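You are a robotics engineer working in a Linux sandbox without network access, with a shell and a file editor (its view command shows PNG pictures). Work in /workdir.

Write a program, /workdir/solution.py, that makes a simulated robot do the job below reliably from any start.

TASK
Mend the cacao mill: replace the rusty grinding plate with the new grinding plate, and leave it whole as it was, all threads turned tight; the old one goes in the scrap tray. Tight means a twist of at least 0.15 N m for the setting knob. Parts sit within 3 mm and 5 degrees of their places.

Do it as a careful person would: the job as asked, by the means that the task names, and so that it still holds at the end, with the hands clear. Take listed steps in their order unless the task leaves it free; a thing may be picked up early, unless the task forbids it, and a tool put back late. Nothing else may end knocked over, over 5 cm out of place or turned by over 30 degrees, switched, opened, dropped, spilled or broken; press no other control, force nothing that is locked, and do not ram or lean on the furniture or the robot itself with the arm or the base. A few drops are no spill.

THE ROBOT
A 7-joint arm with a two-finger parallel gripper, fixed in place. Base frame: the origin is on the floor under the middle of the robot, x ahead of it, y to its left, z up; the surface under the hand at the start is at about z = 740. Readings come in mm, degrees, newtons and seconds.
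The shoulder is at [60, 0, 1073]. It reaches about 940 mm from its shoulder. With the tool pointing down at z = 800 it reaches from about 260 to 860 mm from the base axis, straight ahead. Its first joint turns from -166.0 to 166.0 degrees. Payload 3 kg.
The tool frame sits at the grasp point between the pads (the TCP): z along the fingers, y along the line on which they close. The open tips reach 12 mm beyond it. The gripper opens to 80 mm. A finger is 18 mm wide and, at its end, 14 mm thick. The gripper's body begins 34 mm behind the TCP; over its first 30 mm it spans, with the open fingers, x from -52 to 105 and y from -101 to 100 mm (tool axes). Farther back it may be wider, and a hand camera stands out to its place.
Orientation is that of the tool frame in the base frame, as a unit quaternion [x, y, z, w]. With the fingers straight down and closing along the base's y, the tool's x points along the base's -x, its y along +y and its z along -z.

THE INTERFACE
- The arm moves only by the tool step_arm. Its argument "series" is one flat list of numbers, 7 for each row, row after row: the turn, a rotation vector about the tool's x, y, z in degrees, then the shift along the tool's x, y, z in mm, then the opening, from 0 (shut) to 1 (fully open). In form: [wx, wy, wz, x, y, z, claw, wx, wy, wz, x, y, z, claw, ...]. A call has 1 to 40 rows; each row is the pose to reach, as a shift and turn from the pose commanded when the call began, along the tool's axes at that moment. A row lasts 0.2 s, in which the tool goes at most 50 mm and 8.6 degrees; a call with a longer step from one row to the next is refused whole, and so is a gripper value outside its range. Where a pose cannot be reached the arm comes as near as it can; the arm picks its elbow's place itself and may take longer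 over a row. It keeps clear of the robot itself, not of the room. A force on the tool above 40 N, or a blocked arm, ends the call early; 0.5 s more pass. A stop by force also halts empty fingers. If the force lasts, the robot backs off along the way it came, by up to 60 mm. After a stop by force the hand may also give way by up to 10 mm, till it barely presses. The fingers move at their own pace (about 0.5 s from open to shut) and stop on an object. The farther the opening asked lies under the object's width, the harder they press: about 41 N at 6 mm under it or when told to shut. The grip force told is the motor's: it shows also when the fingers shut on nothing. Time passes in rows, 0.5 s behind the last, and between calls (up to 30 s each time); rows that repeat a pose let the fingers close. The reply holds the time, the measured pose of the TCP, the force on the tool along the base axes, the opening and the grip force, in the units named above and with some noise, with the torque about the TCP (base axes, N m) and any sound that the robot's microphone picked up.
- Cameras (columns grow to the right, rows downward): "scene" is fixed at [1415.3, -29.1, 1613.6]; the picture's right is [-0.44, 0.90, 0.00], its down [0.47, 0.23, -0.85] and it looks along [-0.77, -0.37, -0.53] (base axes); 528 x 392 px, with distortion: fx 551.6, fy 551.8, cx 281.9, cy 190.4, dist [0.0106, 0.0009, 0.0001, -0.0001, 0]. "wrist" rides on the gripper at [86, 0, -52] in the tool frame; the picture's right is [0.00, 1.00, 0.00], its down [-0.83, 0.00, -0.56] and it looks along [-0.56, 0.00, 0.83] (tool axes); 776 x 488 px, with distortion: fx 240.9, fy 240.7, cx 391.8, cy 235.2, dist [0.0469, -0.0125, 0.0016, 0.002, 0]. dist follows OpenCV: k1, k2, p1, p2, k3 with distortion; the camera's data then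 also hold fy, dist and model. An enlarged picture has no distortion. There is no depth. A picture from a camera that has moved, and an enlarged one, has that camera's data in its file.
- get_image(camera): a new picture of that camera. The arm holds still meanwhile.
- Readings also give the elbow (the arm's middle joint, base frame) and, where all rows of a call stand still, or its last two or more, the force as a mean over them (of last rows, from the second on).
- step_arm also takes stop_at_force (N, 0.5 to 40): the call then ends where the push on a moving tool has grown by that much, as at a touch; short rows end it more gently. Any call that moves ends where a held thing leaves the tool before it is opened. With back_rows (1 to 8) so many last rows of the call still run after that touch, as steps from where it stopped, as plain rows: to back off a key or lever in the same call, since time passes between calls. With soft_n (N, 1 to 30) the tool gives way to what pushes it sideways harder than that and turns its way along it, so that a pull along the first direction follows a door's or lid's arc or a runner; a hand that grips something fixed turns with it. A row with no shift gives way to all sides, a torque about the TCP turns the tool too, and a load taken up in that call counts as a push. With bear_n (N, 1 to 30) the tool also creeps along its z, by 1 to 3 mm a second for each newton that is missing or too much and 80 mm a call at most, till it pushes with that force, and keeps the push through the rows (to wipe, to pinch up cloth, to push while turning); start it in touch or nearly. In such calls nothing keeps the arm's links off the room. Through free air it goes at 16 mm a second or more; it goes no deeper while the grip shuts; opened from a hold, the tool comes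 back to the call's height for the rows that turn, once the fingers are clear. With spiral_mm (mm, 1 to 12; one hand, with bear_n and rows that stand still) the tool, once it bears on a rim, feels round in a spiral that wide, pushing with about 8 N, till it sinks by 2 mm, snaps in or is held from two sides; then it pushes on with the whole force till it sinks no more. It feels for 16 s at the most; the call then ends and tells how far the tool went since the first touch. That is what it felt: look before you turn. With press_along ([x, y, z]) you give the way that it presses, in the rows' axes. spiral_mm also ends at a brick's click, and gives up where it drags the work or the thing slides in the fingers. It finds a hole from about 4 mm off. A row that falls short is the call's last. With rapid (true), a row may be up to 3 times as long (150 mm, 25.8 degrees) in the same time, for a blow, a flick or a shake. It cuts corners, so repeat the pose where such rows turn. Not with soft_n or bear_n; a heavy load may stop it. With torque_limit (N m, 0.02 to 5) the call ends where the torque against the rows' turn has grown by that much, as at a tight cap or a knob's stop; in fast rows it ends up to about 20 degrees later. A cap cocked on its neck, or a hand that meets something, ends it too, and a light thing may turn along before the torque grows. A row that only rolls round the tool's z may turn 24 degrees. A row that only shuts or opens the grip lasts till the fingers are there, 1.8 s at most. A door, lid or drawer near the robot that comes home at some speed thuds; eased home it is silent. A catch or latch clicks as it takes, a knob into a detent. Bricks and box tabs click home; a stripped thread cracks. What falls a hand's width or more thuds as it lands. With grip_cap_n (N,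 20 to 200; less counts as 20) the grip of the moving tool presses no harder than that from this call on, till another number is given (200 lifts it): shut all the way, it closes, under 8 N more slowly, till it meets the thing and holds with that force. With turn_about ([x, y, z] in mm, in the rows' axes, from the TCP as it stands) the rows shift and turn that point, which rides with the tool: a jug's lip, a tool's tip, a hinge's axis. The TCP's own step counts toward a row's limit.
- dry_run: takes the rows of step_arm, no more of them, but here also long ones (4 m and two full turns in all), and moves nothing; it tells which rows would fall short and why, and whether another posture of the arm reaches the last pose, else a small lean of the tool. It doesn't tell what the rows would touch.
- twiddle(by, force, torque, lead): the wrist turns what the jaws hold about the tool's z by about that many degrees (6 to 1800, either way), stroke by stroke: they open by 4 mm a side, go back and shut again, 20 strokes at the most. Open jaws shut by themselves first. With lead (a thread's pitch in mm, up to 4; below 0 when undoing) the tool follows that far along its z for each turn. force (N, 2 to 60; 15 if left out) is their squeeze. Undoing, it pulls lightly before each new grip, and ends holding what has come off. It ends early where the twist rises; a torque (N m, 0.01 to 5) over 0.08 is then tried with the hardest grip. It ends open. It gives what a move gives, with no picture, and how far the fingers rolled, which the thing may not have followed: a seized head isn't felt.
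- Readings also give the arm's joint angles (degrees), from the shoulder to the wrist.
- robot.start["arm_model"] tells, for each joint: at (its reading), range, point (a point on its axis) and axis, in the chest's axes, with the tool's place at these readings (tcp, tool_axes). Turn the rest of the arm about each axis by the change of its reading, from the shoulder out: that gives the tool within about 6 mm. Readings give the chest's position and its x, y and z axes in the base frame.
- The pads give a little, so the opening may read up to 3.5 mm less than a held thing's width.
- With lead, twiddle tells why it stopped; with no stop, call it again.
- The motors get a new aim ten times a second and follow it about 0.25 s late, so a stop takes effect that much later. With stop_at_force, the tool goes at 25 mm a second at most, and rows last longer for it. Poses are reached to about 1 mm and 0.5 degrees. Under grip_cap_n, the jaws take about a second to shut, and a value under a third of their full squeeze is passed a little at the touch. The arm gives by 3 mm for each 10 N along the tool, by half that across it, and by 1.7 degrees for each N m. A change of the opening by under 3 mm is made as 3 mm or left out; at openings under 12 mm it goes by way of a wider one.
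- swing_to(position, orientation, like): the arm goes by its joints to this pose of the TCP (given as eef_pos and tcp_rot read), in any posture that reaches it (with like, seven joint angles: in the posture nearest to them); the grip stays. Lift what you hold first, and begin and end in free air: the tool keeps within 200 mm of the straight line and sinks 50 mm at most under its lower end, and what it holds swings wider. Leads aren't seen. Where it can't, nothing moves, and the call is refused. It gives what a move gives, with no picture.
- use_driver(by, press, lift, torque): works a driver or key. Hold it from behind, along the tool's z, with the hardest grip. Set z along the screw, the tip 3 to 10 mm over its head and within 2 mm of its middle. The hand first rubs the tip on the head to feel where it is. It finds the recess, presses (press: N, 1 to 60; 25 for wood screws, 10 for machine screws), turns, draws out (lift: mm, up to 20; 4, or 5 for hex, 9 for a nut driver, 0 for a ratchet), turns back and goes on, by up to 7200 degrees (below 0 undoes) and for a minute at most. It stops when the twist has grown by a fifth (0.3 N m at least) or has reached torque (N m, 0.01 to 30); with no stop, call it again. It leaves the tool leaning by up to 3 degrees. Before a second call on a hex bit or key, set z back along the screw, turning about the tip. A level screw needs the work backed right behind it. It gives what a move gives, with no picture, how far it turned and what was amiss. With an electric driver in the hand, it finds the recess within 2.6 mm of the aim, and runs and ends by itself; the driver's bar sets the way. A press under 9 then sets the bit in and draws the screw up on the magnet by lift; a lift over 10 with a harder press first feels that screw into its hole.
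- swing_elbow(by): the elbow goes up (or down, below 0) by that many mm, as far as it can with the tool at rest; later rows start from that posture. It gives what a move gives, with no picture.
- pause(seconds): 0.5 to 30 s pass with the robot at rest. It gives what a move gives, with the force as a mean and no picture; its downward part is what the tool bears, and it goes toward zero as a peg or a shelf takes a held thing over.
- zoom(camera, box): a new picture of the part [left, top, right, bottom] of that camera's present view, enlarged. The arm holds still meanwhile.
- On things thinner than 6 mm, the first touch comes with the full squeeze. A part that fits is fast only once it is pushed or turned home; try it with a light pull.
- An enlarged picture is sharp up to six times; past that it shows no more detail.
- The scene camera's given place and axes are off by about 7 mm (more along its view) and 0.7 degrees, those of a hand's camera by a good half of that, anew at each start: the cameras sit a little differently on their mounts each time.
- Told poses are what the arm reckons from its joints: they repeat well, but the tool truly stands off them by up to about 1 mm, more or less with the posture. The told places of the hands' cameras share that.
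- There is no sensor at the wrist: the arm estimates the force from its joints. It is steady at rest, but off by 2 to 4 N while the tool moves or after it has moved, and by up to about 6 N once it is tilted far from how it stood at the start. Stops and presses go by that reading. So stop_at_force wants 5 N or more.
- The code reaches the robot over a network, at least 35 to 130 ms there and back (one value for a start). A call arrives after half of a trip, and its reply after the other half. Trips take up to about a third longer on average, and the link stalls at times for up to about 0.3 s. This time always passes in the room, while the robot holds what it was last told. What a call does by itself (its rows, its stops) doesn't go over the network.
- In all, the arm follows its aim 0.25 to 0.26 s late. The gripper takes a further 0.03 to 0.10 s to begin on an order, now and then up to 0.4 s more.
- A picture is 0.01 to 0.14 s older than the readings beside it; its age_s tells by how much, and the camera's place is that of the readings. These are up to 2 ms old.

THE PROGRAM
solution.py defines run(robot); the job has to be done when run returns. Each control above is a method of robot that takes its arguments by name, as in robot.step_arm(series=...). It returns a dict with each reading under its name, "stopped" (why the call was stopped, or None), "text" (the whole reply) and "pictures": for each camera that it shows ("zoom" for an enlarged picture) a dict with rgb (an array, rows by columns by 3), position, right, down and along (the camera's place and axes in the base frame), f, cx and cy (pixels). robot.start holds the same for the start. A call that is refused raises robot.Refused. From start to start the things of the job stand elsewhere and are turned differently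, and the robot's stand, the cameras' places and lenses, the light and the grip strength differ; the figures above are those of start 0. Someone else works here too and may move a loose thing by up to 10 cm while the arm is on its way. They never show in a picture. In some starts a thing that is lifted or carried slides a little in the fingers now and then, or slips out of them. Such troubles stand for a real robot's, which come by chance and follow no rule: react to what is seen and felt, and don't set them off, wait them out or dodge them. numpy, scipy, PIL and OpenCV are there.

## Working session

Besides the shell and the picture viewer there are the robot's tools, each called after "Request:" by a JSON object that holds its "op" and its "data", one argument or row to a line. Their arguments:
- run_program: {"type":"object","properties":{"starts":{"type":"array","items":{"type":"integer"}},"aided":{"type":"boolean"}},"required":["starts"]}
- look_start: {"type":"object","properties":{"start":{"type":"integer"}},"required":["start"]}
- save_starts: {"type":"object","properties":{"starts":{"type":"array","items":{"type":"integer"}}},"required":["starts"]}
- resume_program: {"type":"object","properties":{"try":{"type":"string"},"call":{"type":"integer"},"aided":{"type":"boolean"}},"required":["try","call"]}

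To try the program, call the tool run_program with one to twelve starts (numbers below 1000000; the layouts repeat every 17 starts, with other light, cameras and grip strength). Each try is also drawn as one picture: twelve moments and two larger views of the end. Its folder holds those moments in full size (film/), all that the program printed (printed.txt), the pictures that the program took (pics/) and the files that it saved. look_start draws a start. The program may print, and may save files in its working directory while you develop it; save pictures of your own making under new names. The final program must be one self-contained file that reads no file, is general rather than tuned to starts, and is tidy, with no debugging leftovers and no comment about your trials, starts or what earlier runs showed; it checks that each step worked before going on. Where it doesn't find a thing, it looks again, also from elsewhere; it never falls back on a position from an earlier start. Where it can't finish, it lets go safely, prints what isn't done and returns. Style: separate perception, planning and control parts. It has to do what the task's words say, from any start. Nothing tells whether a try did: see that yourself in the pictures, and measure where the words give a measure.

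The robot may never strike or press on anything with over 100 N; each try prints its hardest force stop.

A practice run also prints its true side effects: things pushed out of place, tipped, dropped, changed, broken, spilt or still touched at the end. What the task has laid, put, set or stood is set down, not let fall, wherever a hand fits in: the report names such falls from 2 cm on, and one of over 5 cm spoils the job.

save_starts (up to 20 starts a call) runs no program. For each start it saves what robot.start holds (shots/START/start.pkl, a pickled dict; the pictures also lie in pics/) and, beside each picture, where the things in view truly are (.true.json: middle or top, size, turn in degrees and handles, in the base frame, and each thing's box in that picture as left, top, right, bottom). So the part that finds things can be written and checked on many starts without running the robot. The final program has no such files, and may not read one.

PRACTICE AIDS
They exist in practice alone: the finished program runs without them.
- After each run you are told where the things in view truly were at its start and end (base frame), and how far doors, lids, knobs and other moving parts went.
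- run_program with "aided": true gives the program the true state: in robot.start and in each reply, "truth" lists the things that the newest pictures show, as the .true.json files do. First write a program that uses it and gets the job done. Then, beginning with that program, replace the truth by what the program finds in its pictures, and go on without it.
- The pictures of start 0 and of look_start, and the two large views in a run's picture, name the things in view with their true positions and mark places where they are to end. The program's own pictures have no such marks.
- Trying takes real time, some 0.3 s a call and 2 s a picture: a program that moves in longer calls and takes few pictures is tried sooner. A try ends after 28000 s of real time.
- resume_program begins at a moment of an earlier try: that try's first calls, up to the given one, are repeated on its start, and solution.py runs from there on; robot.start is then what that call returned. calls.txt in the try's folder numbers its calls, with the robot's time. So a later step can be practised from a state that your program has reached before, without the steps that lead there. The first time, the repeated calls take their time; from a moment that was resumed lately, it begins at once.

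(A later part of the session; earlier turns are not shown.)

View /tmp/m_scene1.png

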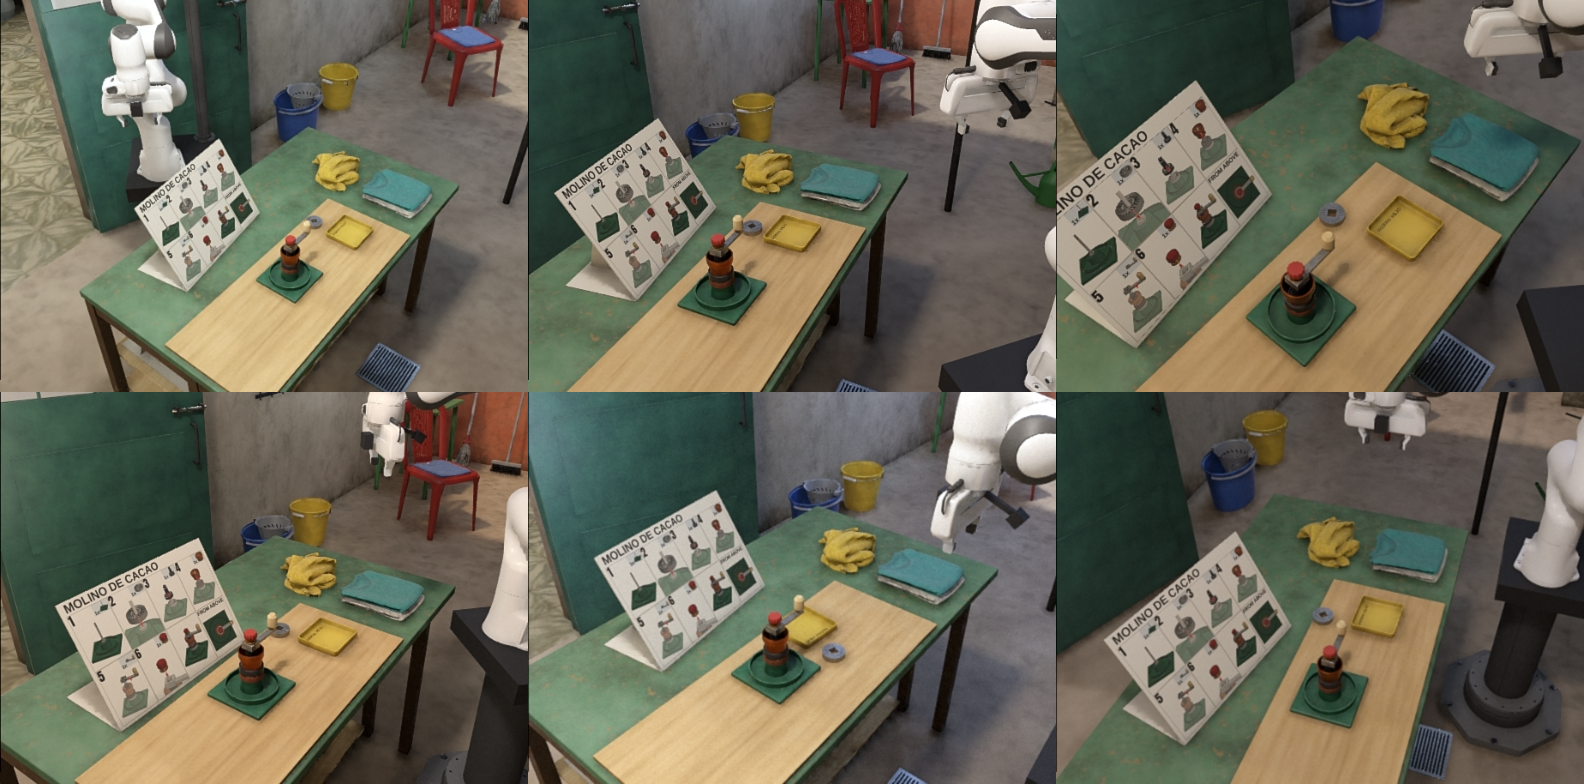

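View /tmp/m_scene2.png

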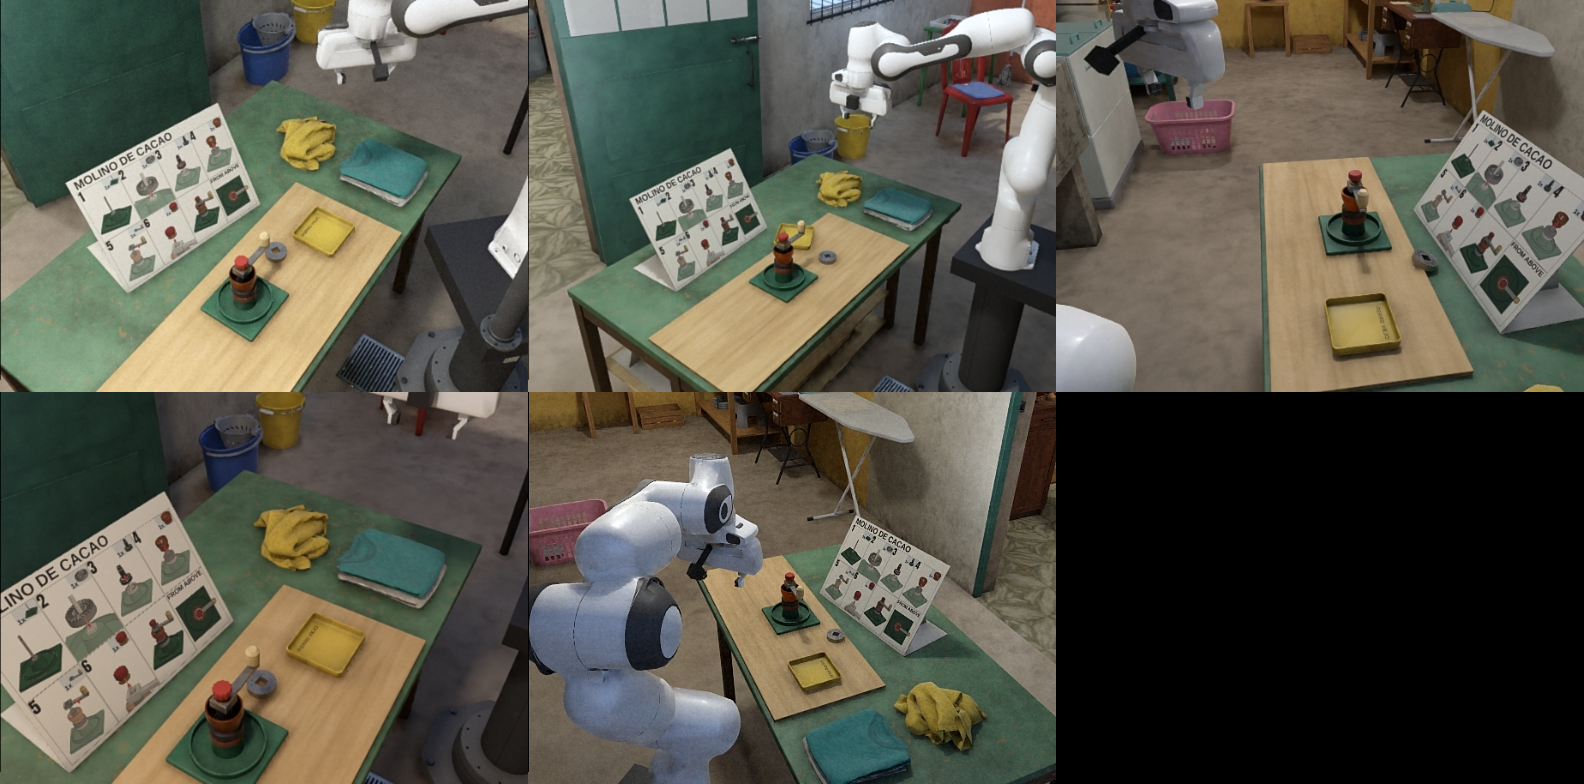

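```bash
mkdir -p /workdir/dev; cd /workdir; cat > dev/base.py <<'EOF'
import numpy as np, cv2, math, pickle
from scipy.spatial.transform import Rotation as Rot

def down(yaw, lean=0.0):
    """tool pointing down; camera looks toward azimuth yaw; lean>0 tips fingers toward that azimuth"""
    return (Rot.from_euler('z', yaw, degrees=True) * Rot.from_euler('y', 180 - lean, degrees=True)).as_matrix()

class Arm:
    def __init__(s, robot):
        s.r = robot; s.claw = 1.0; s.take(robot.start)
    def take(s, rep):
        s.rep = rep
        s.p = np.array(rep['eef_pos'], float); s.R = Rot.from_quat(rep['tcp_rot']).as_matrix()
        s.f = np.array(rep['ft_force'], float)
        return rep
    def rows(s, p, R, claw, v=40, w=8):
        d = s.R.T @ (np.array(p, float) - s.p); rv = np.degrees(Rot.from_matrix(s.R.T @ R).as_rotvec())
        n = max(1, math.ceil(np.linalg.norm(d) / v), math.ceil(np.linalg.norm(rv) / w))
        return [[*(rv * k / n), *(d * k / n), claw] for k in range(1, n + 1)]
    def go(s, p, R=None, claw=None, v=40, w=8, hold=1, **kw):
        R = s.R if R is None else R
        if claw is not None: s.claw = claw
        while True:
            rows = s.rows(p, R, s.claw, v, w)
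            rows += [rows[-1]] * hold
            rep = s.take(s.r.step_arm(series=[float(x) for r in rows[:40] for x in r], **kw))
            if len(rows) <= 40 or rep['stopped']: return rep
    def say(s, tag=''):
        print('---', tag, s.rep['stopped']); print(s.rep['text'])
def truth(rep):
    return {t['name']: t for t in rep.get('truth', [])}
EOF
cat dev/base.py > solution.py; cat >> solution.py <<'EOF'

def run(robot):
    a = Arm(robot)
    print(robot.start.keys()); print(robot.start.get('truth'))
    m = np.array([605, -467, 0.])
    # leaflet
    a.go([490, -480, 1100], down(-90, 20)); a.say('leaflet')
    print(a.rep.keys(), list(a.rep['pictures']) if a.rep.get('pictures') else None)
    robot.get_image(camera='wrist')
    a.go([490, -600, 1030], down(-90, 30)); a.say('leaflet')
    r = robot.get_image(camera='wrist')
    print(r['text'])
    for box in ([150,60,400,220],[380,60,630,220],[150,200,400,360],[380,200,630,360]):
        r = robot.zoom(camera='wrist', box=box)
    print(r['text']); print({k:(v if k!='rgb' else v.shape) for k,v in r['pictures']['zoom'].items()})
    a.go([490, -480, 1100], down(-90, 20))
    a.go([605, -467, 1000], down(0)); a.say('over')
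    robot.get_image(camera='wrist')
    a.go([605, -380, 960], down(-90, 10)); a.say('side')
    robot.get_image(camera='wrist')
    robot.zoom(camera='wrist', box=[288,135,488,335])
    a.go([605, -380, 860], down(-90, 40)); a.say('side')
    robot.get_image(camera='wrist')
    robot.zoom(camera='wrist', box=[288,135,488,335])
    robot.zoom(camera='scene', box=[220,205,320,325])
EOF
```

```text
(no output)
```

Request:
{"op": "run_program", "data": {
  "starts": [0],
  "aided": true
}}

```text
start 0: the program ran to its end; ended at 15 s after 18 calls; force stops 0; side effects: none; picture: runs/002_start0/film.png
truly, at the start (base frame, mm): grinding plate middle [469.0, -557.0, 760.0], turned -30.0 degrees; mill runner middle [605.0, -467.0, 851.0], turned -180.0 degrees; copper hopper middle [605.0, -467.0, 850.0], turned -180.0 degrees; mill crank middle [565.0, -467.0, 898.0], turned -180.0 degrees; setting knob middle [605.0, -467.0, 905.0], turned -180.0 degrees; rusty grinding plate middle [605.0, -467.0, 806.0], turned -180.0 degrees; scrap top [325.0, -427.0, 756.0], turned -180.0 degrees; scrap tray middle [325.0, -427.0, 762.0], turned -180.0 degrees; folded teal t-shirt middle [32.0, -413.0, 771.0], turned -179.0 degrees; folded white t-shirt middle [35.0, -411.0, 750.0], turned 179.0 degrees
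truly, at the end (base frame, mm): grinding plate middle [469.0, -557.0, 760.0], turned -30.0 degrees; mill runner middle [605.0, -467.0, 851.0], turned -180.0 degrees; copper hopper middle [605.0, -467.0, 850.0], turned -180.0 degrees; mill crank middle [565.0, -467.0, 898.0], turned -180.0 degrees; setting knob middle [605.0, -467.0, 905.0], turned -180.0 degrees; rusty grinding plate middle [605.0, -467.0, 806.0], turned -180.0 degrees; scrap top [325.0, -427.0, 756.0], turned -180.0 degrees; cacao mill work board middle [605.0, -427.0, 746.0], turned -180.0 degrees; cacao mill stand middle [605.0, -467.0, 830.0], turned -180.0 degrees; scrap tray middle [325.0, -427.0, 762.0], turned -180.0 degrees
bow: [147.0, -95.0, 1373.0]
joints allow a turn about the tool's z of: [60.0, -270.0]
chest position: [0.1, -0.1, 1073.0]
chest axes: [[1.0, 0.0, 0.0], [0.0, 1.0, 0.0], [0.0, 0.0, 1.0]]
dict_keys(['stopped', 'text', 't', 'eef_pos', 'tcp_rot', 'ft_force', 'wrist_torque', 'opening', 'finger_force', 'joint angles', 'elbow', "joints allow a turn about the tool's z of", 'chest position', 'chest axes', 'truth', 'pictures']) None
--- leaflet None
t: 4.8
eef_pos: [489.5, -600.2, 1030.7]
tcp_rot: [0.682, 0.684, -0.182, 0.184]
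ft_force: [0.9, -0.4, -0.5]
wrist_torque: [0.01, 0.08, -0.1]
opening: 80.0
finger_force: 0.0
joint angles: [-55.9, 25.4, 4.2, 96.9, -33.0, 37.5, 60.3]
elbow: [183.1, -171.1, 1322.8]
joints allow a turn about the tool's z of: [110.0, -280.0]
chest position: [0.1, -0.1, 1073.0]
chest axes: [[1.0, -0.0001, 0.0], [0.0001, 1.0, 0.0], [0.0, 0.0, 1.0]]
taken
3.08 times; it has an f, cx and cy of its own
{'position': array([ 489.8, -499.8, 1032.3]), 'right': array([1.0e+00, 3.3e-03, 9.0e-04]), 'down': array([ 7.000e-04, -4.341e-01,  9.009e-01]), 'along': array([ 0.0034, -0.9009, -0.4341]), 'f': 741.1, 'cx': 53.1, 'cy': 108.4, 'age_s': 0.044, 'rgb': (487, 776, 3)}
--- over None
t: 9.7
eef_pos: [604.8, -467.1, 1000.6]
tcp_rot: [-0.001, 1.0, 0.001, 0.002]
ft_force: [1.4, -0.9, -0.6]
wrist_torque: [0.16, 0.24, -0.08]
opening: 80.0
finger_force: 0.0
joint angles: [-58.0, 36.1, 23.3, 79.8, -14.5, 67.0, -33.2]
elbow: [218.9, -192.8, 1283.0]
joints allow a turn about the tool's z of: [160.0, -190.0]
chest position: [0.1, -0.1, 1073.0]
chest axes: [[1.0, 0.0, 0.0], [0.0, 1.0, 0.0], [0.0, 0.0, 1.0]]
--- side None
t: 12.9
eef_pos: [605.1, -379.4, 959.8]
tcp_rot: [0.706, 0.703, -0.063, 0.063]
ft_force: [0.2, -0.6, 0.5]
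wrist_torque: [0.18, 0.01, -0.02]
opening: 80.0
finger_force: 0.0
joint angles: [-39.8, 24.2, 7.3, 103.8, -15.6, 47.7, 67.0]
elbow: [223.0, -122.9, 1328.0]
joints allow a turn about the tool's z of: [60.0, -300.0]
chest position: [0.1, -0.1, 1073.0]
chest axes: [[1.0, 0.0, 0.0], [0.0, 1.0, 0.0], [0.0, 0.0, 1.0]]
--- side None
t: 14.6
eef_pos: [604.6, -379.5, 859.9]
tcp_rot: [0.665, 0.665, -0.241, 0.239]
ft_force: [1.2, -1.2, -0.5]
wrist_torque: [0.09, 0.34, -0.29]
opening: 80.0
finger_force: 0.1
joint angles: [-19.8, 33.1, -12.3, 110.0, -61.2, 31.6, 112.9]
elbow: [280.0, -98.2, 1293.9]
joints allow a turn about the tool's z of: [80.0, -320.0]
chest position: [0.1, -0.1, 1073.0]
chest axes: [[1.0, 0.0001, 0.0], [-0.0001, 1.0, 0.0], [0.0, 0.0, 1.0]]
```

```bash
cd /workdir; ls runs/002_start0 runs/002_start0/pics; cat runs/002_start0/calls.txt; head -c 3000 runs/002_start0/printed.txt
```

```text
runs/002_start0:
calls.txt
film
film.png
pics
printed.txt
solution.py

runs/002_start0/pics:
000_scene.json
000_scene.png
000_wrist.json
000_wrist.png
002_wrist.json
002_wrist.png
004_wrist.json
004_wrist.png
005_zoom.json
005_zoom.png
006_zoom.json
006_zoom.png
007_zoom.json
007_zoom.png
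008_zoom.json
008_zoom.png
012_wrist.json
012_wrist.png
015_wrist.json
015_wrist.png
016_zoom.json
016_zoom.png
018_wrist.json
018_wrist.png
019_zoom.json
019_zoom.png
020_zoom.json
020_zoom.png
1 3.1 s step_arm
2 3.2 s get_image
3 4.8 s step_arm
4 4.8 s get_image
5 4.8 s zoom
6 4.9 s zoom
7 5.0 s zoom
8 5.0 s zoom
9 6.6 s step_arm
10 9.7 s step_arm
11 9.8 s get_image
12 12.9 s step_arm
13 12.9 s get_image
14 13.0 s zoom
15 14.6 s step_arm
16 14.6 s get_image
17 14.7 s zoom
18 14.7 s zoom
dict_keys(['stopped', 'text', 't', 'eef_pos', 'tcp_rot', 'ft_force', 'wrist_torque', 'opening', 'finger_force', 'joint angles', 'elbow', 'chest position', 'chest axes', 'truth', 'pictures', 'arm_model'])
[{'name': 'grinding plate', 'centre': [469.0, -557.0, 760.0], 'size': [56.0, 56.0, 16.0], 'yaw': -30.0, 'tilt': 0, 'foot_top_z': [752.0, 768.0]}, {'name': 'mill runner', 'centre': [605.0, -467.0, 851.0], 'size': [56.0, 56.0, 75.0], 'yaw': -180.0, 'tilt': 0, 'foot_top_z': [814.0, 889.0]}, {'name': 'copper hopper', 'centre': [605.0, -467.0, 850.0], 'size': [59.0, 56.0, 40.0], 'yaw': -180.0, 'tilt': 0, 'foot_top_z': [830.0, 870.0]}, {'name': 'mill crank', 'centre': [565.0, -467.0, 898.0], 'size': [108.0, 30.0, 46.0], 'yaw': -180.0, 'tilt': 2, 'foot_top_z': [874.0, 923.0]}, {'name': 'setting knob', 'centre': [605.0, -467.0, 905.0], 'size': [29.0, 29.0, 24.0], 'yaw': -180.0, 'tilt': 0, 'foot_top_z': [893.0, 917.0]}, {'name': 'rusty grinding plate', 'centre': [605.0, -467.0, 806.0], 'size': [56.0, 56.0, 16.0], 'yaw': -180.0, 'tilt': 0, 'foot_top_z': [798.0, 814.0]}, {'name': 'scrap', 'top': [325.0, -427.0, 756.0], 'size': [114.0, 114.0], 'yaw': -180.0}, {'name': 'scrap tray', 'centre': [325.0, -427.0, 762.0], 'size': [120.0, 120.0, 20.0], 'yaw': -180.0, 'tilt': 0, 'foot_top_z': [752.0, 772.0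]}, {'name': 'folded teal t-shirt', 'centre': [32.0, -413.0, 771.0], 'size': [189.0, 229.0, 21.0], 'yaw': -179.0, 'tilt': 0, 'foot_top_z': [761.0, 782.0]}, {'name': 'folded white t-shirt', 'centre': [35.0, -411.0, 750.0], 'size': [189.0, 229.0, 21.0], 'yaw': 179.0, 'tilt': 0, 'foot_top_z': [738.0, 762.0]}]
--- leaflet None
t: 3.1
eef_pos: [490.0, -480.3, 1099.3]
tcp_rot: [0.697, 0.696, -0.124, 0.122]
ft_force: [1.2, -1.1, -0.7]
wrist_torque: [0.16, 0.19, -0.08]
opening: 80.0
finger_force: 0.2
joint angles: [-52.7, 8.7, 7.9, 107.6, -19.8, 51.2, 55.9]
elbow: [147.0, -95.0, 1373.0]
joints allow a turn about the tool's z of: [60.0, -270.0]
chest position: [0.1, -0.1, 1073.0]
chest axes: [[1.0, 0.0, 0.0], [0.0, 1.0, 0.0], [0.0, 0.0, 1.0]]
dict_keys(['stopped', 'text', 't', 'eef_pos', 'tcp_rot', 'ft_force', 'wrist_torque', 'opening', 'finger_force', 'joint angles', 'elbow', "joints allow a turn about the tool's z of", 'chest position', 'chest axes', 'truth', 'pictures']) None
--- leaflet None
t: 4.8
eef_pos: [489.5, -600.2, 1030.7]
tcp_rot: [0.682, 0.684, -0.182, 0.184]
ft_force: [0.9, -0.4, -0.5]
wrist_torque: [0.01, 0.08, -0.1]
opening: 80.0
finger_force: 0.0
joint angles: [-55.9, 25.4, 4.2, 96.9, -33.0, 37.5, 60.3]
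elbow: [183.1, -171.1, 1322.8]
joints allow a turn about the tool's z of: [110.0, -280.0]
chest position: [0.1, -0.1, 1073.0]
chest axes: [[1.0, -0.0001, 0.0], [0.0001, 1.0, 0.0], [0.0, 0.0, 1.0]]
taken
3.08 times; it has an f, cx and cy of its own
{'position': array([ 489.8, -499.8, 1032.3]), 'right': array([1.0e+00, 3.3e-03, 9.0e-04]), 'down': array([ 7.000e-04, -4.341e-01,  9.009e-01]), 'along': array([ 0.0034, -0.9009, -0.4341]), 'f': 741.1, 'cx': 53.1, 
```

View /workdir/runs/002_start0/pics/004_wrist.png

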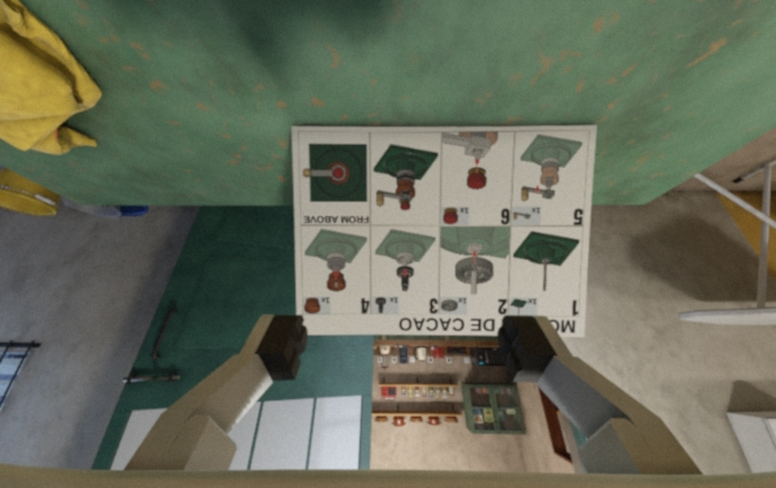

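```bash
cd /workdir; cat > dev/mont.py <<'EOF'
import sys
from PIL import Image, ImageDraw
out=sys.argv[1]; cols=int(sys.argv[2]); sc=float(sys.argv[3]); ims=[Image.open(f).convert('RGB') for f in sys.argv[4:]]
ims=[i.resize((int(i.width*sc),int(i.height*sc)),Image.LANCZOS) for i in ims]
w=max(i.width for i in ims); h=max(i.height for i in ims)
M=Image.new('RGB',(w*cols,h*((len(ims)+cols-1)//cols)))
for k,i in enumerate(ims):
    M.paste(i,((k%cols)*w,(k//cols)*h)); ImageDraw.Draw(M).text(((k%cols)*w+3,(k//cols)*h+3),sys.argv[4+k].split('/')[-1],fill=(255,0,255))
M.save(out)
EOF
cd runs/002_start0/pics; python3 /workdir/dev/mont.py /tmp/a.png 2 1 005_zoom.png 006_zoom.png 007_zoom.png 008_zoom.png;  python3 /workdir/dev/mont.py /tmp/b.png 2 1 012_wrist.png 015_wrist.png 016_zoom.png 018_wrist.png 019_zoom.png 020_zoom.png
```

```text
(no output)
```

View /tmp/a.png

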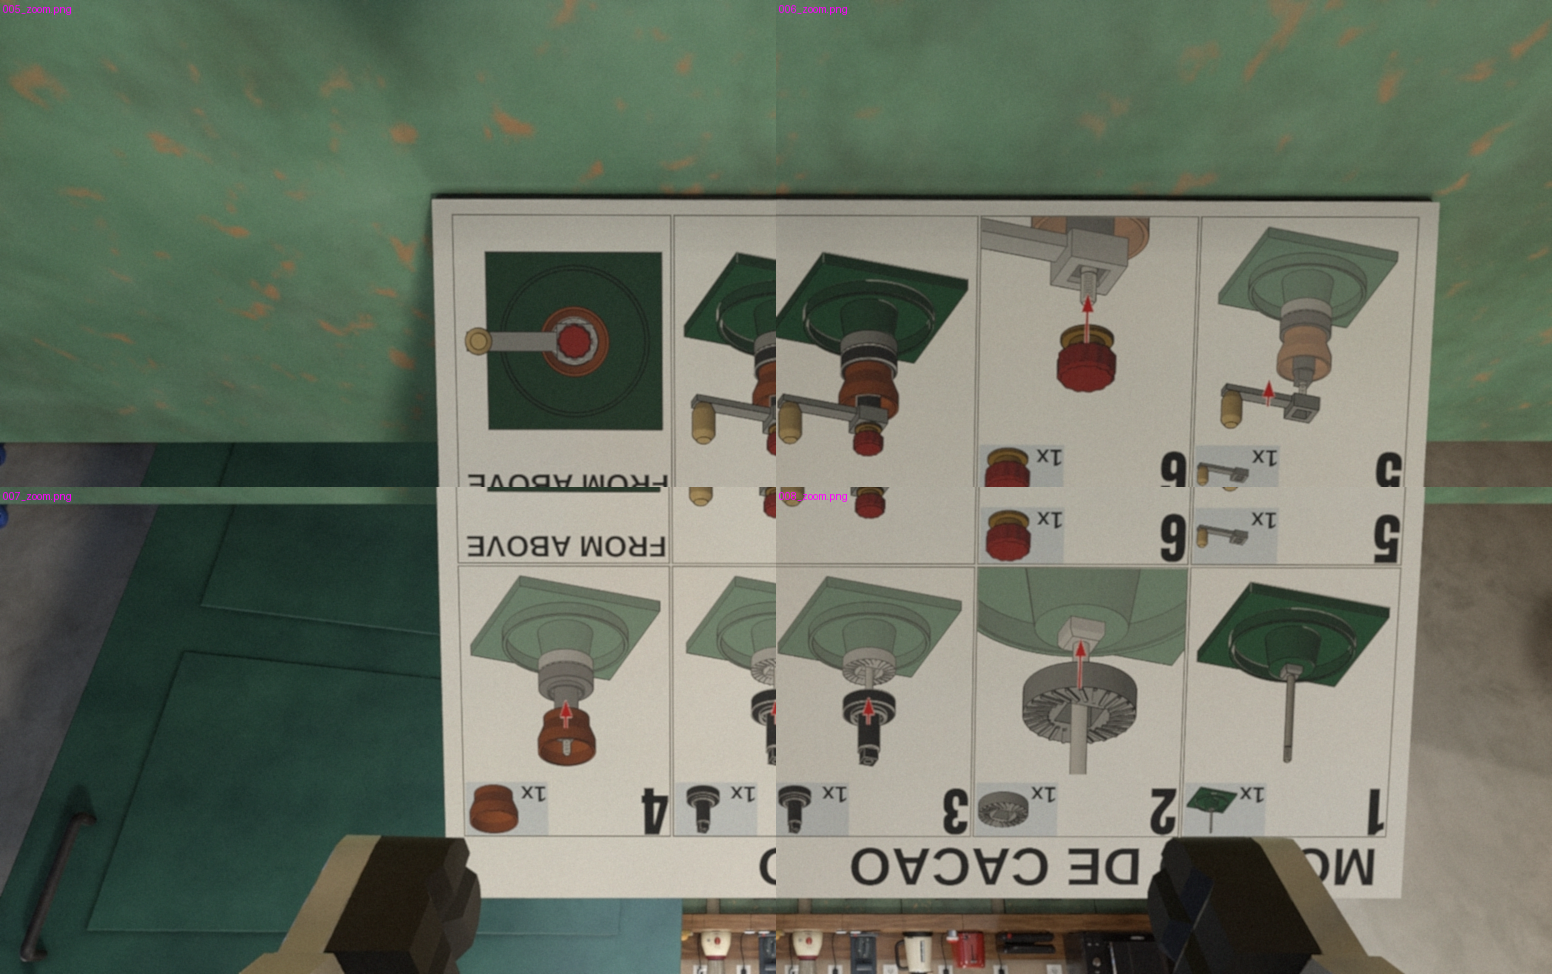

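View /tmp/b.png

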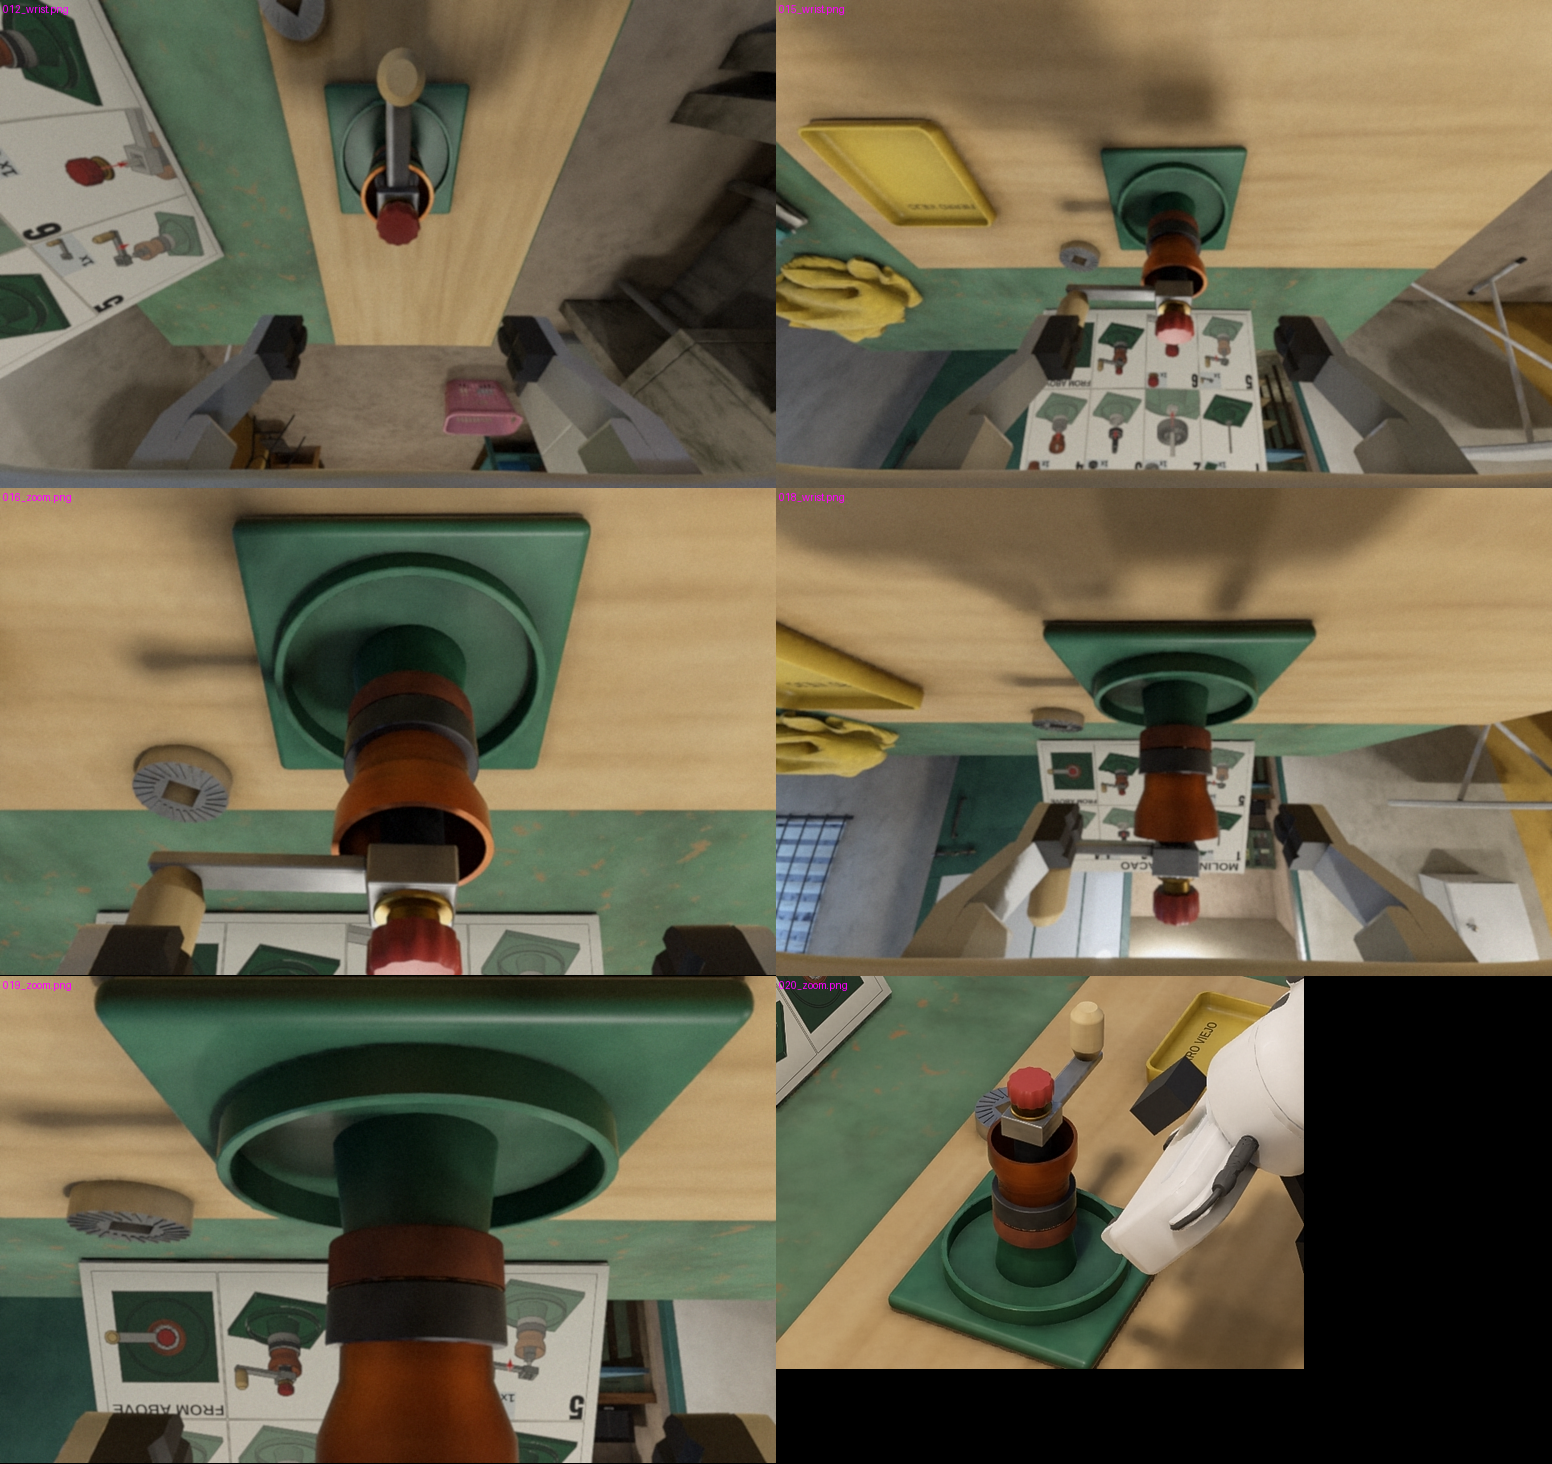

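```bash
cd /workdir; cat dev/base.py > solution.py; cat >> solution.py <<'EOF'

def proj(c, P):
    d = np.array(P) - c['position']
    return np.array([c['cx'] + c['f'] * d @ c['right'] / (d @ c['along']), c['cy'] + c['f'] * d @ c['down'] / (d @ c['along'])])

def run(robot):
    a = Arm(robot)
    c = robot.start['pictures']['scene']
    P = np.array([620, -380, 1080.])
    v = P - c['position']; v /= np.linalg.norm(v)
    def shot():
        u = proj(c, a.p + a.R @ [10, 0, -60])
        robot.zoom(camera='scene', box=[int(u[0] - 88), int(u[1] - 65), int(u[0] + 88), int(u[1] + 65)])
        print(a.p, Rot.from_matrix(a.R).as_quat())
    # tool y along the view
    z = np.array([0, 0, -1.]); z = z - v * (z @ v); z /= np.linalg.norm(z)
    for y in (v, np.cross(z, v), -v, -np.cross(z, v)):
        R = np.column_stack([np.cross(y, z), y, z])
        try:
            a.take(robot.swing_to(position=list(P), orientation=list(Rot.from_matrix(R).as_quat())))
            a.say(); shot()
        except robot.Refused as e:
            print(e)
EOF
```

```text
(no output)
```

Request:
{"op": "run_program", "data": {
  "starts": [0],
  "aided": true
}}

```text
start 0: the program ran to its end; ended at 11 s after 8 calls; force stops 0; side effects: none; picture: runs/003_start0/film.png
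truly, at the start (base frame, mm): grinding plate middle [469.0, -557.0, 760.0], turned -30.0 degrees; mill runner middle [605.0, -467.0, 851.0], turned -180.0 degrees; copper hopper middle [605.0, -467.0, 850.0], turned -180.0 degrees; mill crank middle [565.0, -467.0, 898.0], turned -180.0 degrees; setting knob middle [605.0, -467.0, 905.0], turned -180.0 degrees; rusty grinding plate middle [605.0, -467.0, 806.0], turned -180.0 degrees; scrap top [325.0, -427.0, 756.0], turned -180.0 degrees; scrap tray middle [325.0, -427.0, 762.0], turned -180.0 degrees; folded teal t-shirt middle [32.0, -413.0, 771.0], turned -179.0 degrees; folded white t-shirt middle [35.0, -411.0, 750.0], turned 179.0 degrees
truly, at the end (base frame, mm): grinding plate middle [469.0, -557.0, 760.0], turned -30.0 degrees; mill runner middle [605.0, -467.0, 851.0], turned -180.0 degrees; copper hopper middle [605.0, -467.0, 850.0], turned -180.0 degrees; mill crank middle [565.0, -467.0, 898.0], turned -180.0 degrees; setting knob middle [605.0, -467.0, 905.0], turned -180.0 degrees; rusty grinding plate middle [605.0, -467.0, 806.0], turned -180.0 degrees; scrap top [325.0, -427.0, 756.0], turned -180.0 degrees; cacao mill stand middle [605.0, -467.0, 830.0], turned -180.0 degrees; cacao mill work board middle [605.0, -427.0, 746.0], turned -180.0 degrees; scrap tray middle [325.0, -427.0, 762.0], turned -180.0 degrees
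---  None
t: 2.9
eef_pos: [620.5, -380.4, 1080.1]
tcp_rot: [0.806, -0.525, 0.147, -0.229]
ft_force: [-0.5, 2.2, -0.8]
wrist_torque: [-0.24, -0.03, -0.18]
opening: 80.0
finger_force: 0.2
joint angles: [-89.9, 25.9, 57.6, 103.4, 8.3, 46.8, -156.8]
elbow: [130.0, -178.0, 1338.0]
chest position: [0.1, -0.1, 1073.0]
chest axes: [[1.0, 0.0, 0.0], [0.0, 1.0, 0.0], [0.0, 0.0, 1.0]]
[ 620.5 -380.4 1080.1] [ 0.80627781 -0.52518096  0.14705067 -0.22907893]
---  None
t: 5.5
eef_pos: [619.8, -380.0, 1080.0]
tcp_rot: [-0.198, 0.942, 0.055, 0.265]
ft_force: [-1.2, 0.2, 0.3]
wrist_torque: [-0.11, -0.09, -0.18]
opening: 80.0
finger_force: 0.0
joint angles: [-51.5, 15.8, 13.1, 102.3, 31.4, 51.5, -80.6]
elbow: [177.0, -116.0, 1355.0]
chest position: [0.1, -0.1, 1073.0]
chest axes: [[1.0, 0.0, 0.0], [0.0, 1.0, 0.0], [0.0, 0.0, 1.0]]
[ 619.8 -380.  1080. ] [-0.19801802  0.94208573  0.05500501  0.26502412]
---  None
t: 8.3
eef_pos: [620.3, -379.9, 1080.0]
tcp_rot: [0.526, 0.806, 0.229, 0.148]
ft_force: [-0.2, 0.8, -1.4]
wrist_torque: [-0.04, -0.06, -0.22]
opening: 80.0
finger_force: 0.0
joint angles: [-24.0, 16.5, -17.7, 101.3, 41.5, 55.7, 3.9]
elbow: [200.0, -90.0, 1354.1]
chest position: [0.1, -0.1, 1073.0]
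chest axes: [[1.0, 0.0, 0.0], [0.0, 1.0, 0.0], [0.0, 0.0, 1.0]]
[ 620.3 -379.9 1080. ] [0.52582729 0.80573536 0.22892481 0.14795141]
---  None
t: 11.0
eef_pos: [619.8, -380.0, 1079.7]
tcp_rot: [0.942, 0.198, 0.266, -0.056]
ft_force: [-0.4, 0.3, -1.4]
wrist_torque: [-0.01, -0.01, -0.13]
opening: 80.0
finger_force: 0.1
joint angles: [9.8, 27.2, -59.5, 99.6, 59.4, 66.4, 85.8]
elbow: [251.0, -38.9, 1334.9]
chest position: [0.1, -0.1, 1073.0]
chest axes: [[1.0, 0.0, 0.0], [0.0, 1.0, 0.0], [0.0, 0.0, 1.0]]
[ 619.8 -380.  1079.7] [ 0.94178341  0.19795448  0.26593884 -0.05598712]
```

```bash
cd /workdir; cat > /tmp/g.py <<'EOF'
import json,glob,numpy as np,cv2
from scipy.spatial.transform import Rotation as Rot
poses=[([620.5,-380.4,1080.1],[0.80627781,-0.52518096,0.14705067,-0.22907893]),([619.8,-380,1080],[-0.19801802,0.94208573,0.05500501,0.26502412]),([620.3,-379.9,1080],[0.52582729,0.80573536,0.22892481,0.14795141]),([619.8,-380,1079.7],[0.94178341,0.19795448,0.26593884,-0.05598712])]
out=[]
for k,(f,(p,q)) in enumerate(zip(sorted(glob.glob('runs/003_start0/pics/*zoom.png')),poses)):
    c={a:np.array(b) for a,b in json.load(open(f[:-3]+'json')).items()}
    im=cv2.imread(f); S=1.5; im=cv2.resize(im,None,fx=S,fy=S,interpolation=cv2.INTER_CUBIC)
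    R=Rot.from_quat(q).as_matrix()
    def pr(P):
        d=np.array(p)+R@np.array(P,float)-c['position']
        return (int(S*(c['cx']+c['f']*d@c['right']/(d@c['along']))),int(S*(c['cy']+c['f']*d@c['down']/(d@c['along']))))
    for u in range(-120,121,20):
        for z in range(-160,21,20):
            P=[u,0,z] if k%2==0 else [0,u,z]
            cv2.circle(im,pr(P),2 if u and z else 3,(0,0,255) if u and z else (255,0,0),-1)
        cv2.putText(im,str(u),pr([u,0,30] if k%2==0 else [0,u,30]),0,0.4,(0,255,255))
    out.append(im)
cv2.imwrite('/tmp/a.png',np.vstack([np.hstack(out[:2]),np.hstack(out[2:])]))
EOF
python3 /tmp/g.py
```

```text
(no output)
```

View /tmp/a.png

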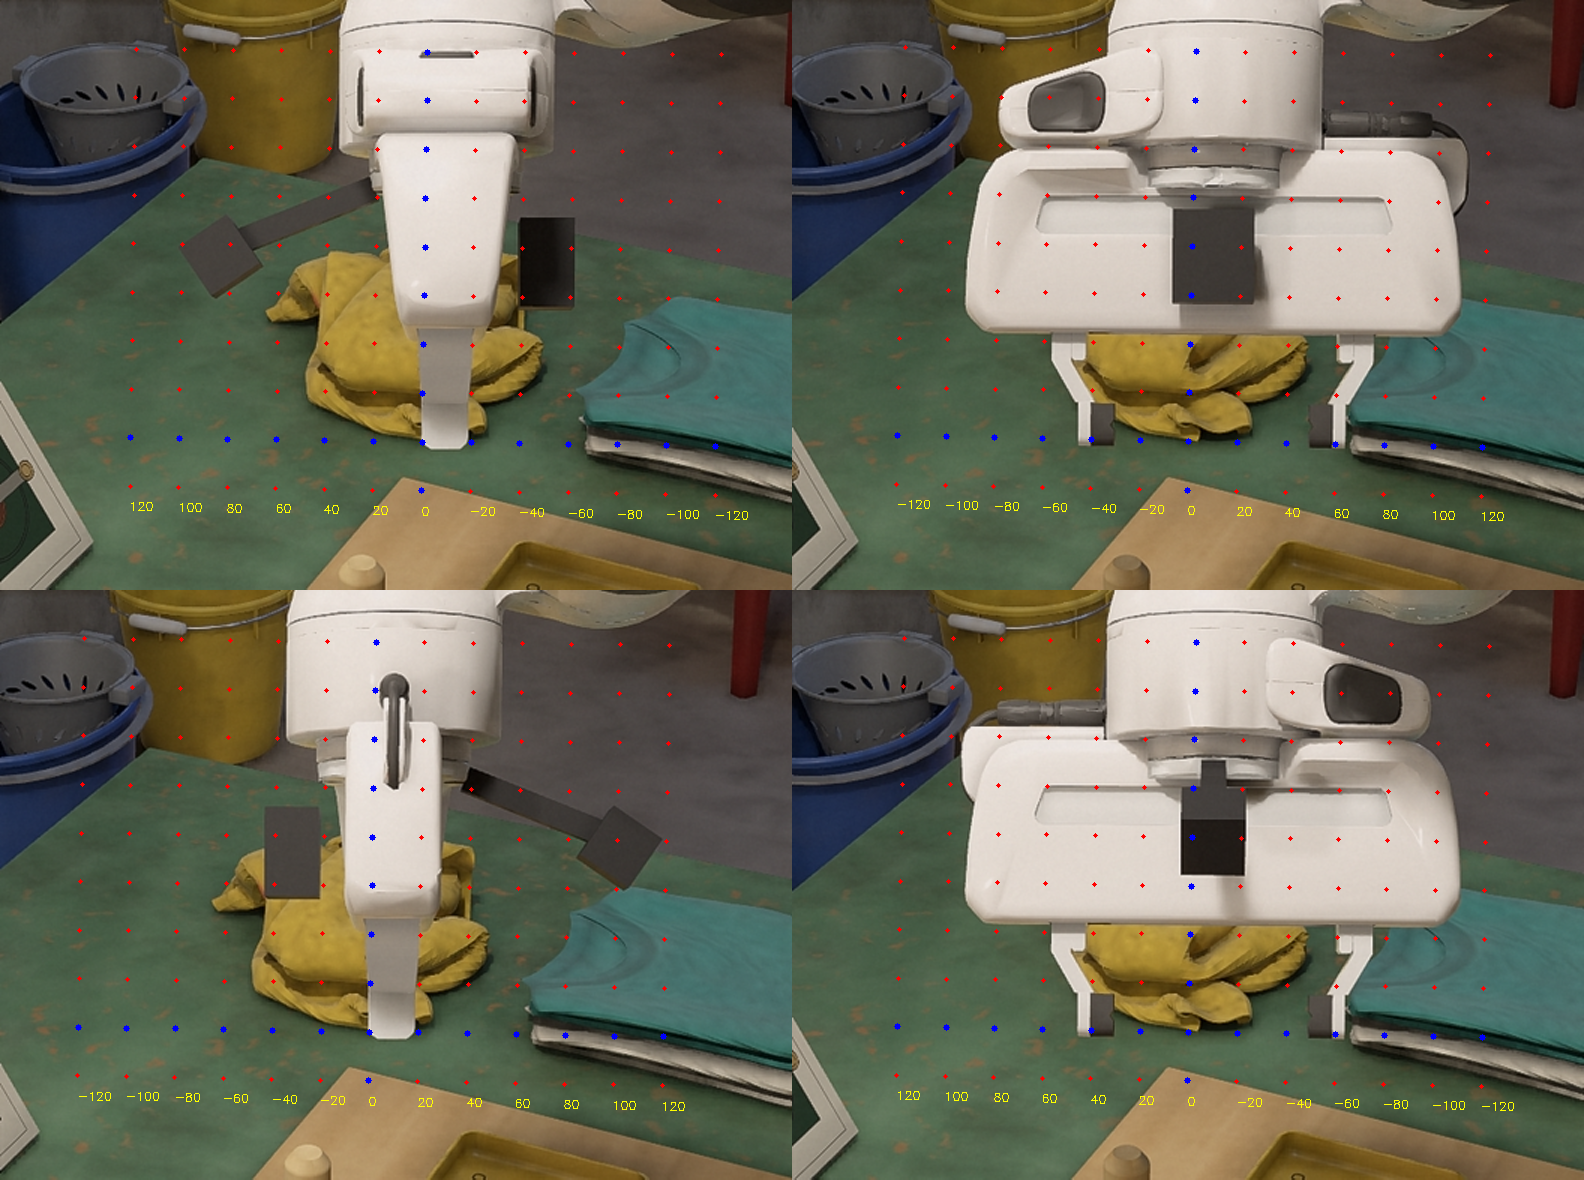

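```bash
cd /workdir; cat >> dev/base.py <<'EOF'
def show(rep, *names):
    T = truth(rep)
    for n in names:
        if n in T: print('   ', n, T[n]['centre'], T[n]['yaw'], T[n]['tilt'], T[n]['foot_top_z'])
def brief(rep, tag=''):
    keep = [l for l in rep['text'].split('\n') if not l.startswith(('chest', 'elbow', 'joints allow', 'truth'))]
    print('>>', tag, rep['stopped'], ' | '.join(keep))
EOF
cat dev/base.py > solution.py; cat >> solution.py <<'EOF'

def run(robot):
    a = Arm(robot)
    m = np.array([605, -467, 0.])
    Z = lambda z: m + [0, 0, z]
    brief(a.go(Z(980), down(-90), 0.6))
    for k in range(3): brief(a.go(Z(980), down(-90), 0.6))
    brief(a.go(Z(914), down(-90), v=15))
    brief(a.go(Z(914), down(-90), v=15))
    robot.get_image(camera='wrist')
    for k in range(5):
        brief(a.take(robot.twiddle(by=-720, lead=-1.5, force=30)), 'tw')
        show(robot.get_image(camera='wrist'), 'setting knob', 'mill crank', 'mill runner', 'copper hopper')
        if a.rep['opening'] < 31 and a.rep['finger_force'] > 3: break
EOF
```

```text
(no output)
```

Request:
{"op": "run_program", "data": {
  "starts": [0],
  "aided": true
}}

```text
start 0: the program ran to its end; ended at 189 s after 13 calls; force stops 0; side effects: km nut is still touched; picture: runs/004_start0/film.png
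truly, at the start (base frame, mm): grinding plate middle [469.0, -557.0, 760.0], turned -30.0 degrees; mill runner middle [605.0, -467.0, 851.0], turned -180.0 degrees; copper hopper middle [605.0, -467.0, 850.0], turned -180.0 degrees; mill crank middle [565.0, -467.0, 898.0], turned -180.0 degrees; setting knob middle [605.0, -467.0, 905.0], turned -180.0 degrees; rusty grinding plate middle [605.0, -467.0, 806.0], turned -180.0 degrees; scrap top [325.0, -427.0, 756.0], turned -180.0 degrees; scrap tray middle [325.0, -427.0, 762.0], turned -180.0 degrees; folded teal t-shirt middle [32.0, -413.0, 771.0], turned -179.0 degrees; folded white t-shirt middle [35.0, -411.0, 750.0], turned 179.0 degrees
truly, at the end (base frame, mm): grinding plate middle [469.0, -557.0, 760.0], turned -30.0 degrees; mill runner middle [605.0, -467.0, 851.0], turned -180.0 degrees; copper hopper middle [605.0, -467.0, 850.0], turned -180.0 degrees; mill crank middle [565.0, -466.0, 897.0], turned -180.0 degrees; setting knob middle [606.0, -466.0, 918.0], turned -177.0 degrees; rusty grinding plate middle [605.0, -467.0, 806.0], turned -180.0 degrees; scrap top [325.0, -427.0, 756.0], turned -180.0 degrees; cacao mill stand middle [605.0, -467.0, 830.0], turned -180.0 degrees; cacao mill work board middle [605.0, -427.0, 746.0], turned -180.0 degrees; scrap tray middle [325.0, -427.0, 762.0], turned -180.0 degrees; leaflet middle [555.0, -835.0, 873.0], turned 180.0 degrees
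0.708, -0.003, 0.0] | ft_force: [0.6, 0.9, 0.5] | wrist_torque: [-0.07, 0.07, -0.11] | opening: 48.0 | finger_force: 0.1 | joint angles: [-42.7, 35.0, 2.9, 81.5, -2.2, 63.6, 50.5]
>>  None t: 7.7 | eef_pos: [604.8, -467.0, 913.9] | tcp_rot: [0.706, 0.708, -0.002, 0.0] | ft_force: [0.9, -0.5, -1.0] | wrist_torque: [0.08, 0.11, -0.01] | opening: 48.0 | finger_force: 0.1 | joint angles: [-42.3, 39.4, 2.3, 84.2, -2.0, 56.4, 50.4]
>>  None t: 8.7 | eef_pos: [605.8, -466.9, 914.0] | tcp_rot: [0.71, 0.705, 0.002, 0.002] | ft_force: [0.2, -0.6, -1.2] | wrist_torque: [0.12, 0.02, 0.03] | opening: 48.0 | finger_force: 0.1 | joint angles: [-42.5, 39.4, 2.4, 84.4, -1.6, 56.1, 50.6]
>> tw None t: 68.7 | eef_pos: [605.3, -467.3, 917.5] | tcp_rot: [-0.7, 0.714, 0.006, -0.002] | ft_force: [0.2, -0.7, -1.4] | mean force: [0.08, -0.64, -1.48] | wrist_torque: [0.18, -0.03, -0.01] | opening: 44.5 | finger_force: 0.0 | joint angles: [-53.6, 41.0, 17.1, 82.9, -13.2, 58.9, -122.5] | fingers rolled: -720.0 | strokes: 6
    setting knob [605.0, -467.0, 907.0] -180.0 0 [895.0, 919.0]
    mill crank [565.0, -466.0, 897.0] -180.0 5 [869.0, 924.0]
    mill runner [605.0, -467.0, 851.0] -180.0 0 [814.0, 889.0]
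    copper hopper [605.0, -467.0, 850.0] -180.0 0 [830.0, 870.0]
>> tw None t: 128.9 | eef_pos: [605.4, -467.5, 919.7] | tcp_rot: [-0.702, 0.712, 0.006, -0.01] | ft_force: [-0.1, -0.1, -1.4] | mean force: [-0.16, -0.07, -1.37] | wrist_torque: [0.17, 0.09, -0.12] | opening: 44.5 | finger_force: 0.1 | joint angles: [-48.5, 40.1, 10.5, 82.8, -9.1, 58.8, -124.7] | fingers rolled: -720.0 | strokes: 5
    setting knob [605.0, -467.0, 910.0] -179.0 0 [898.0, 922.0]
    mill crank [565.0, -466.0, 897.0] -180.0 5 [869.0, 924.0]
    mill runner [605.0, -467.0, 851.0] -180.0 0 [814.0, 889.0]
    copper hopper [605.0, -467.0, 850.0] -180.0 0 [830.0, 870.0]
>> tw it has come off its thread and is still held t: 188.8 | eef_pos: [605.8, -466.3, 927.9] | tcp_rot: [0.708, -0.706, -0.007, 0.014] | ft_force: [1.0, 0.0, -2.1] | wrist_torque: [0.05, 0.12, -0.14] | opening: 28.5 | finger_force: 24.7 | joint angles: [-46.9, 39.3, 8.7, 82.5, -8.2, 59.7, -125.9] | fingers rolled: -720.0 | strokes: 5 | stopped: it has come off its thread and is still held
    setting knob [606.0, -466.0, 918.0] -177.0 1 [906.0, 930.0]
    mill crank [565.0, -466.0, 897.0] -180.0 5 [869.0, 924.0]
    mill runner [605.0, -467.0, 851.0] -180.0 0 [814.0, 889.0]
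    copper hopper [605.0, -467.0, 850.0] -180.0 0 [830.0, 870.0]
```

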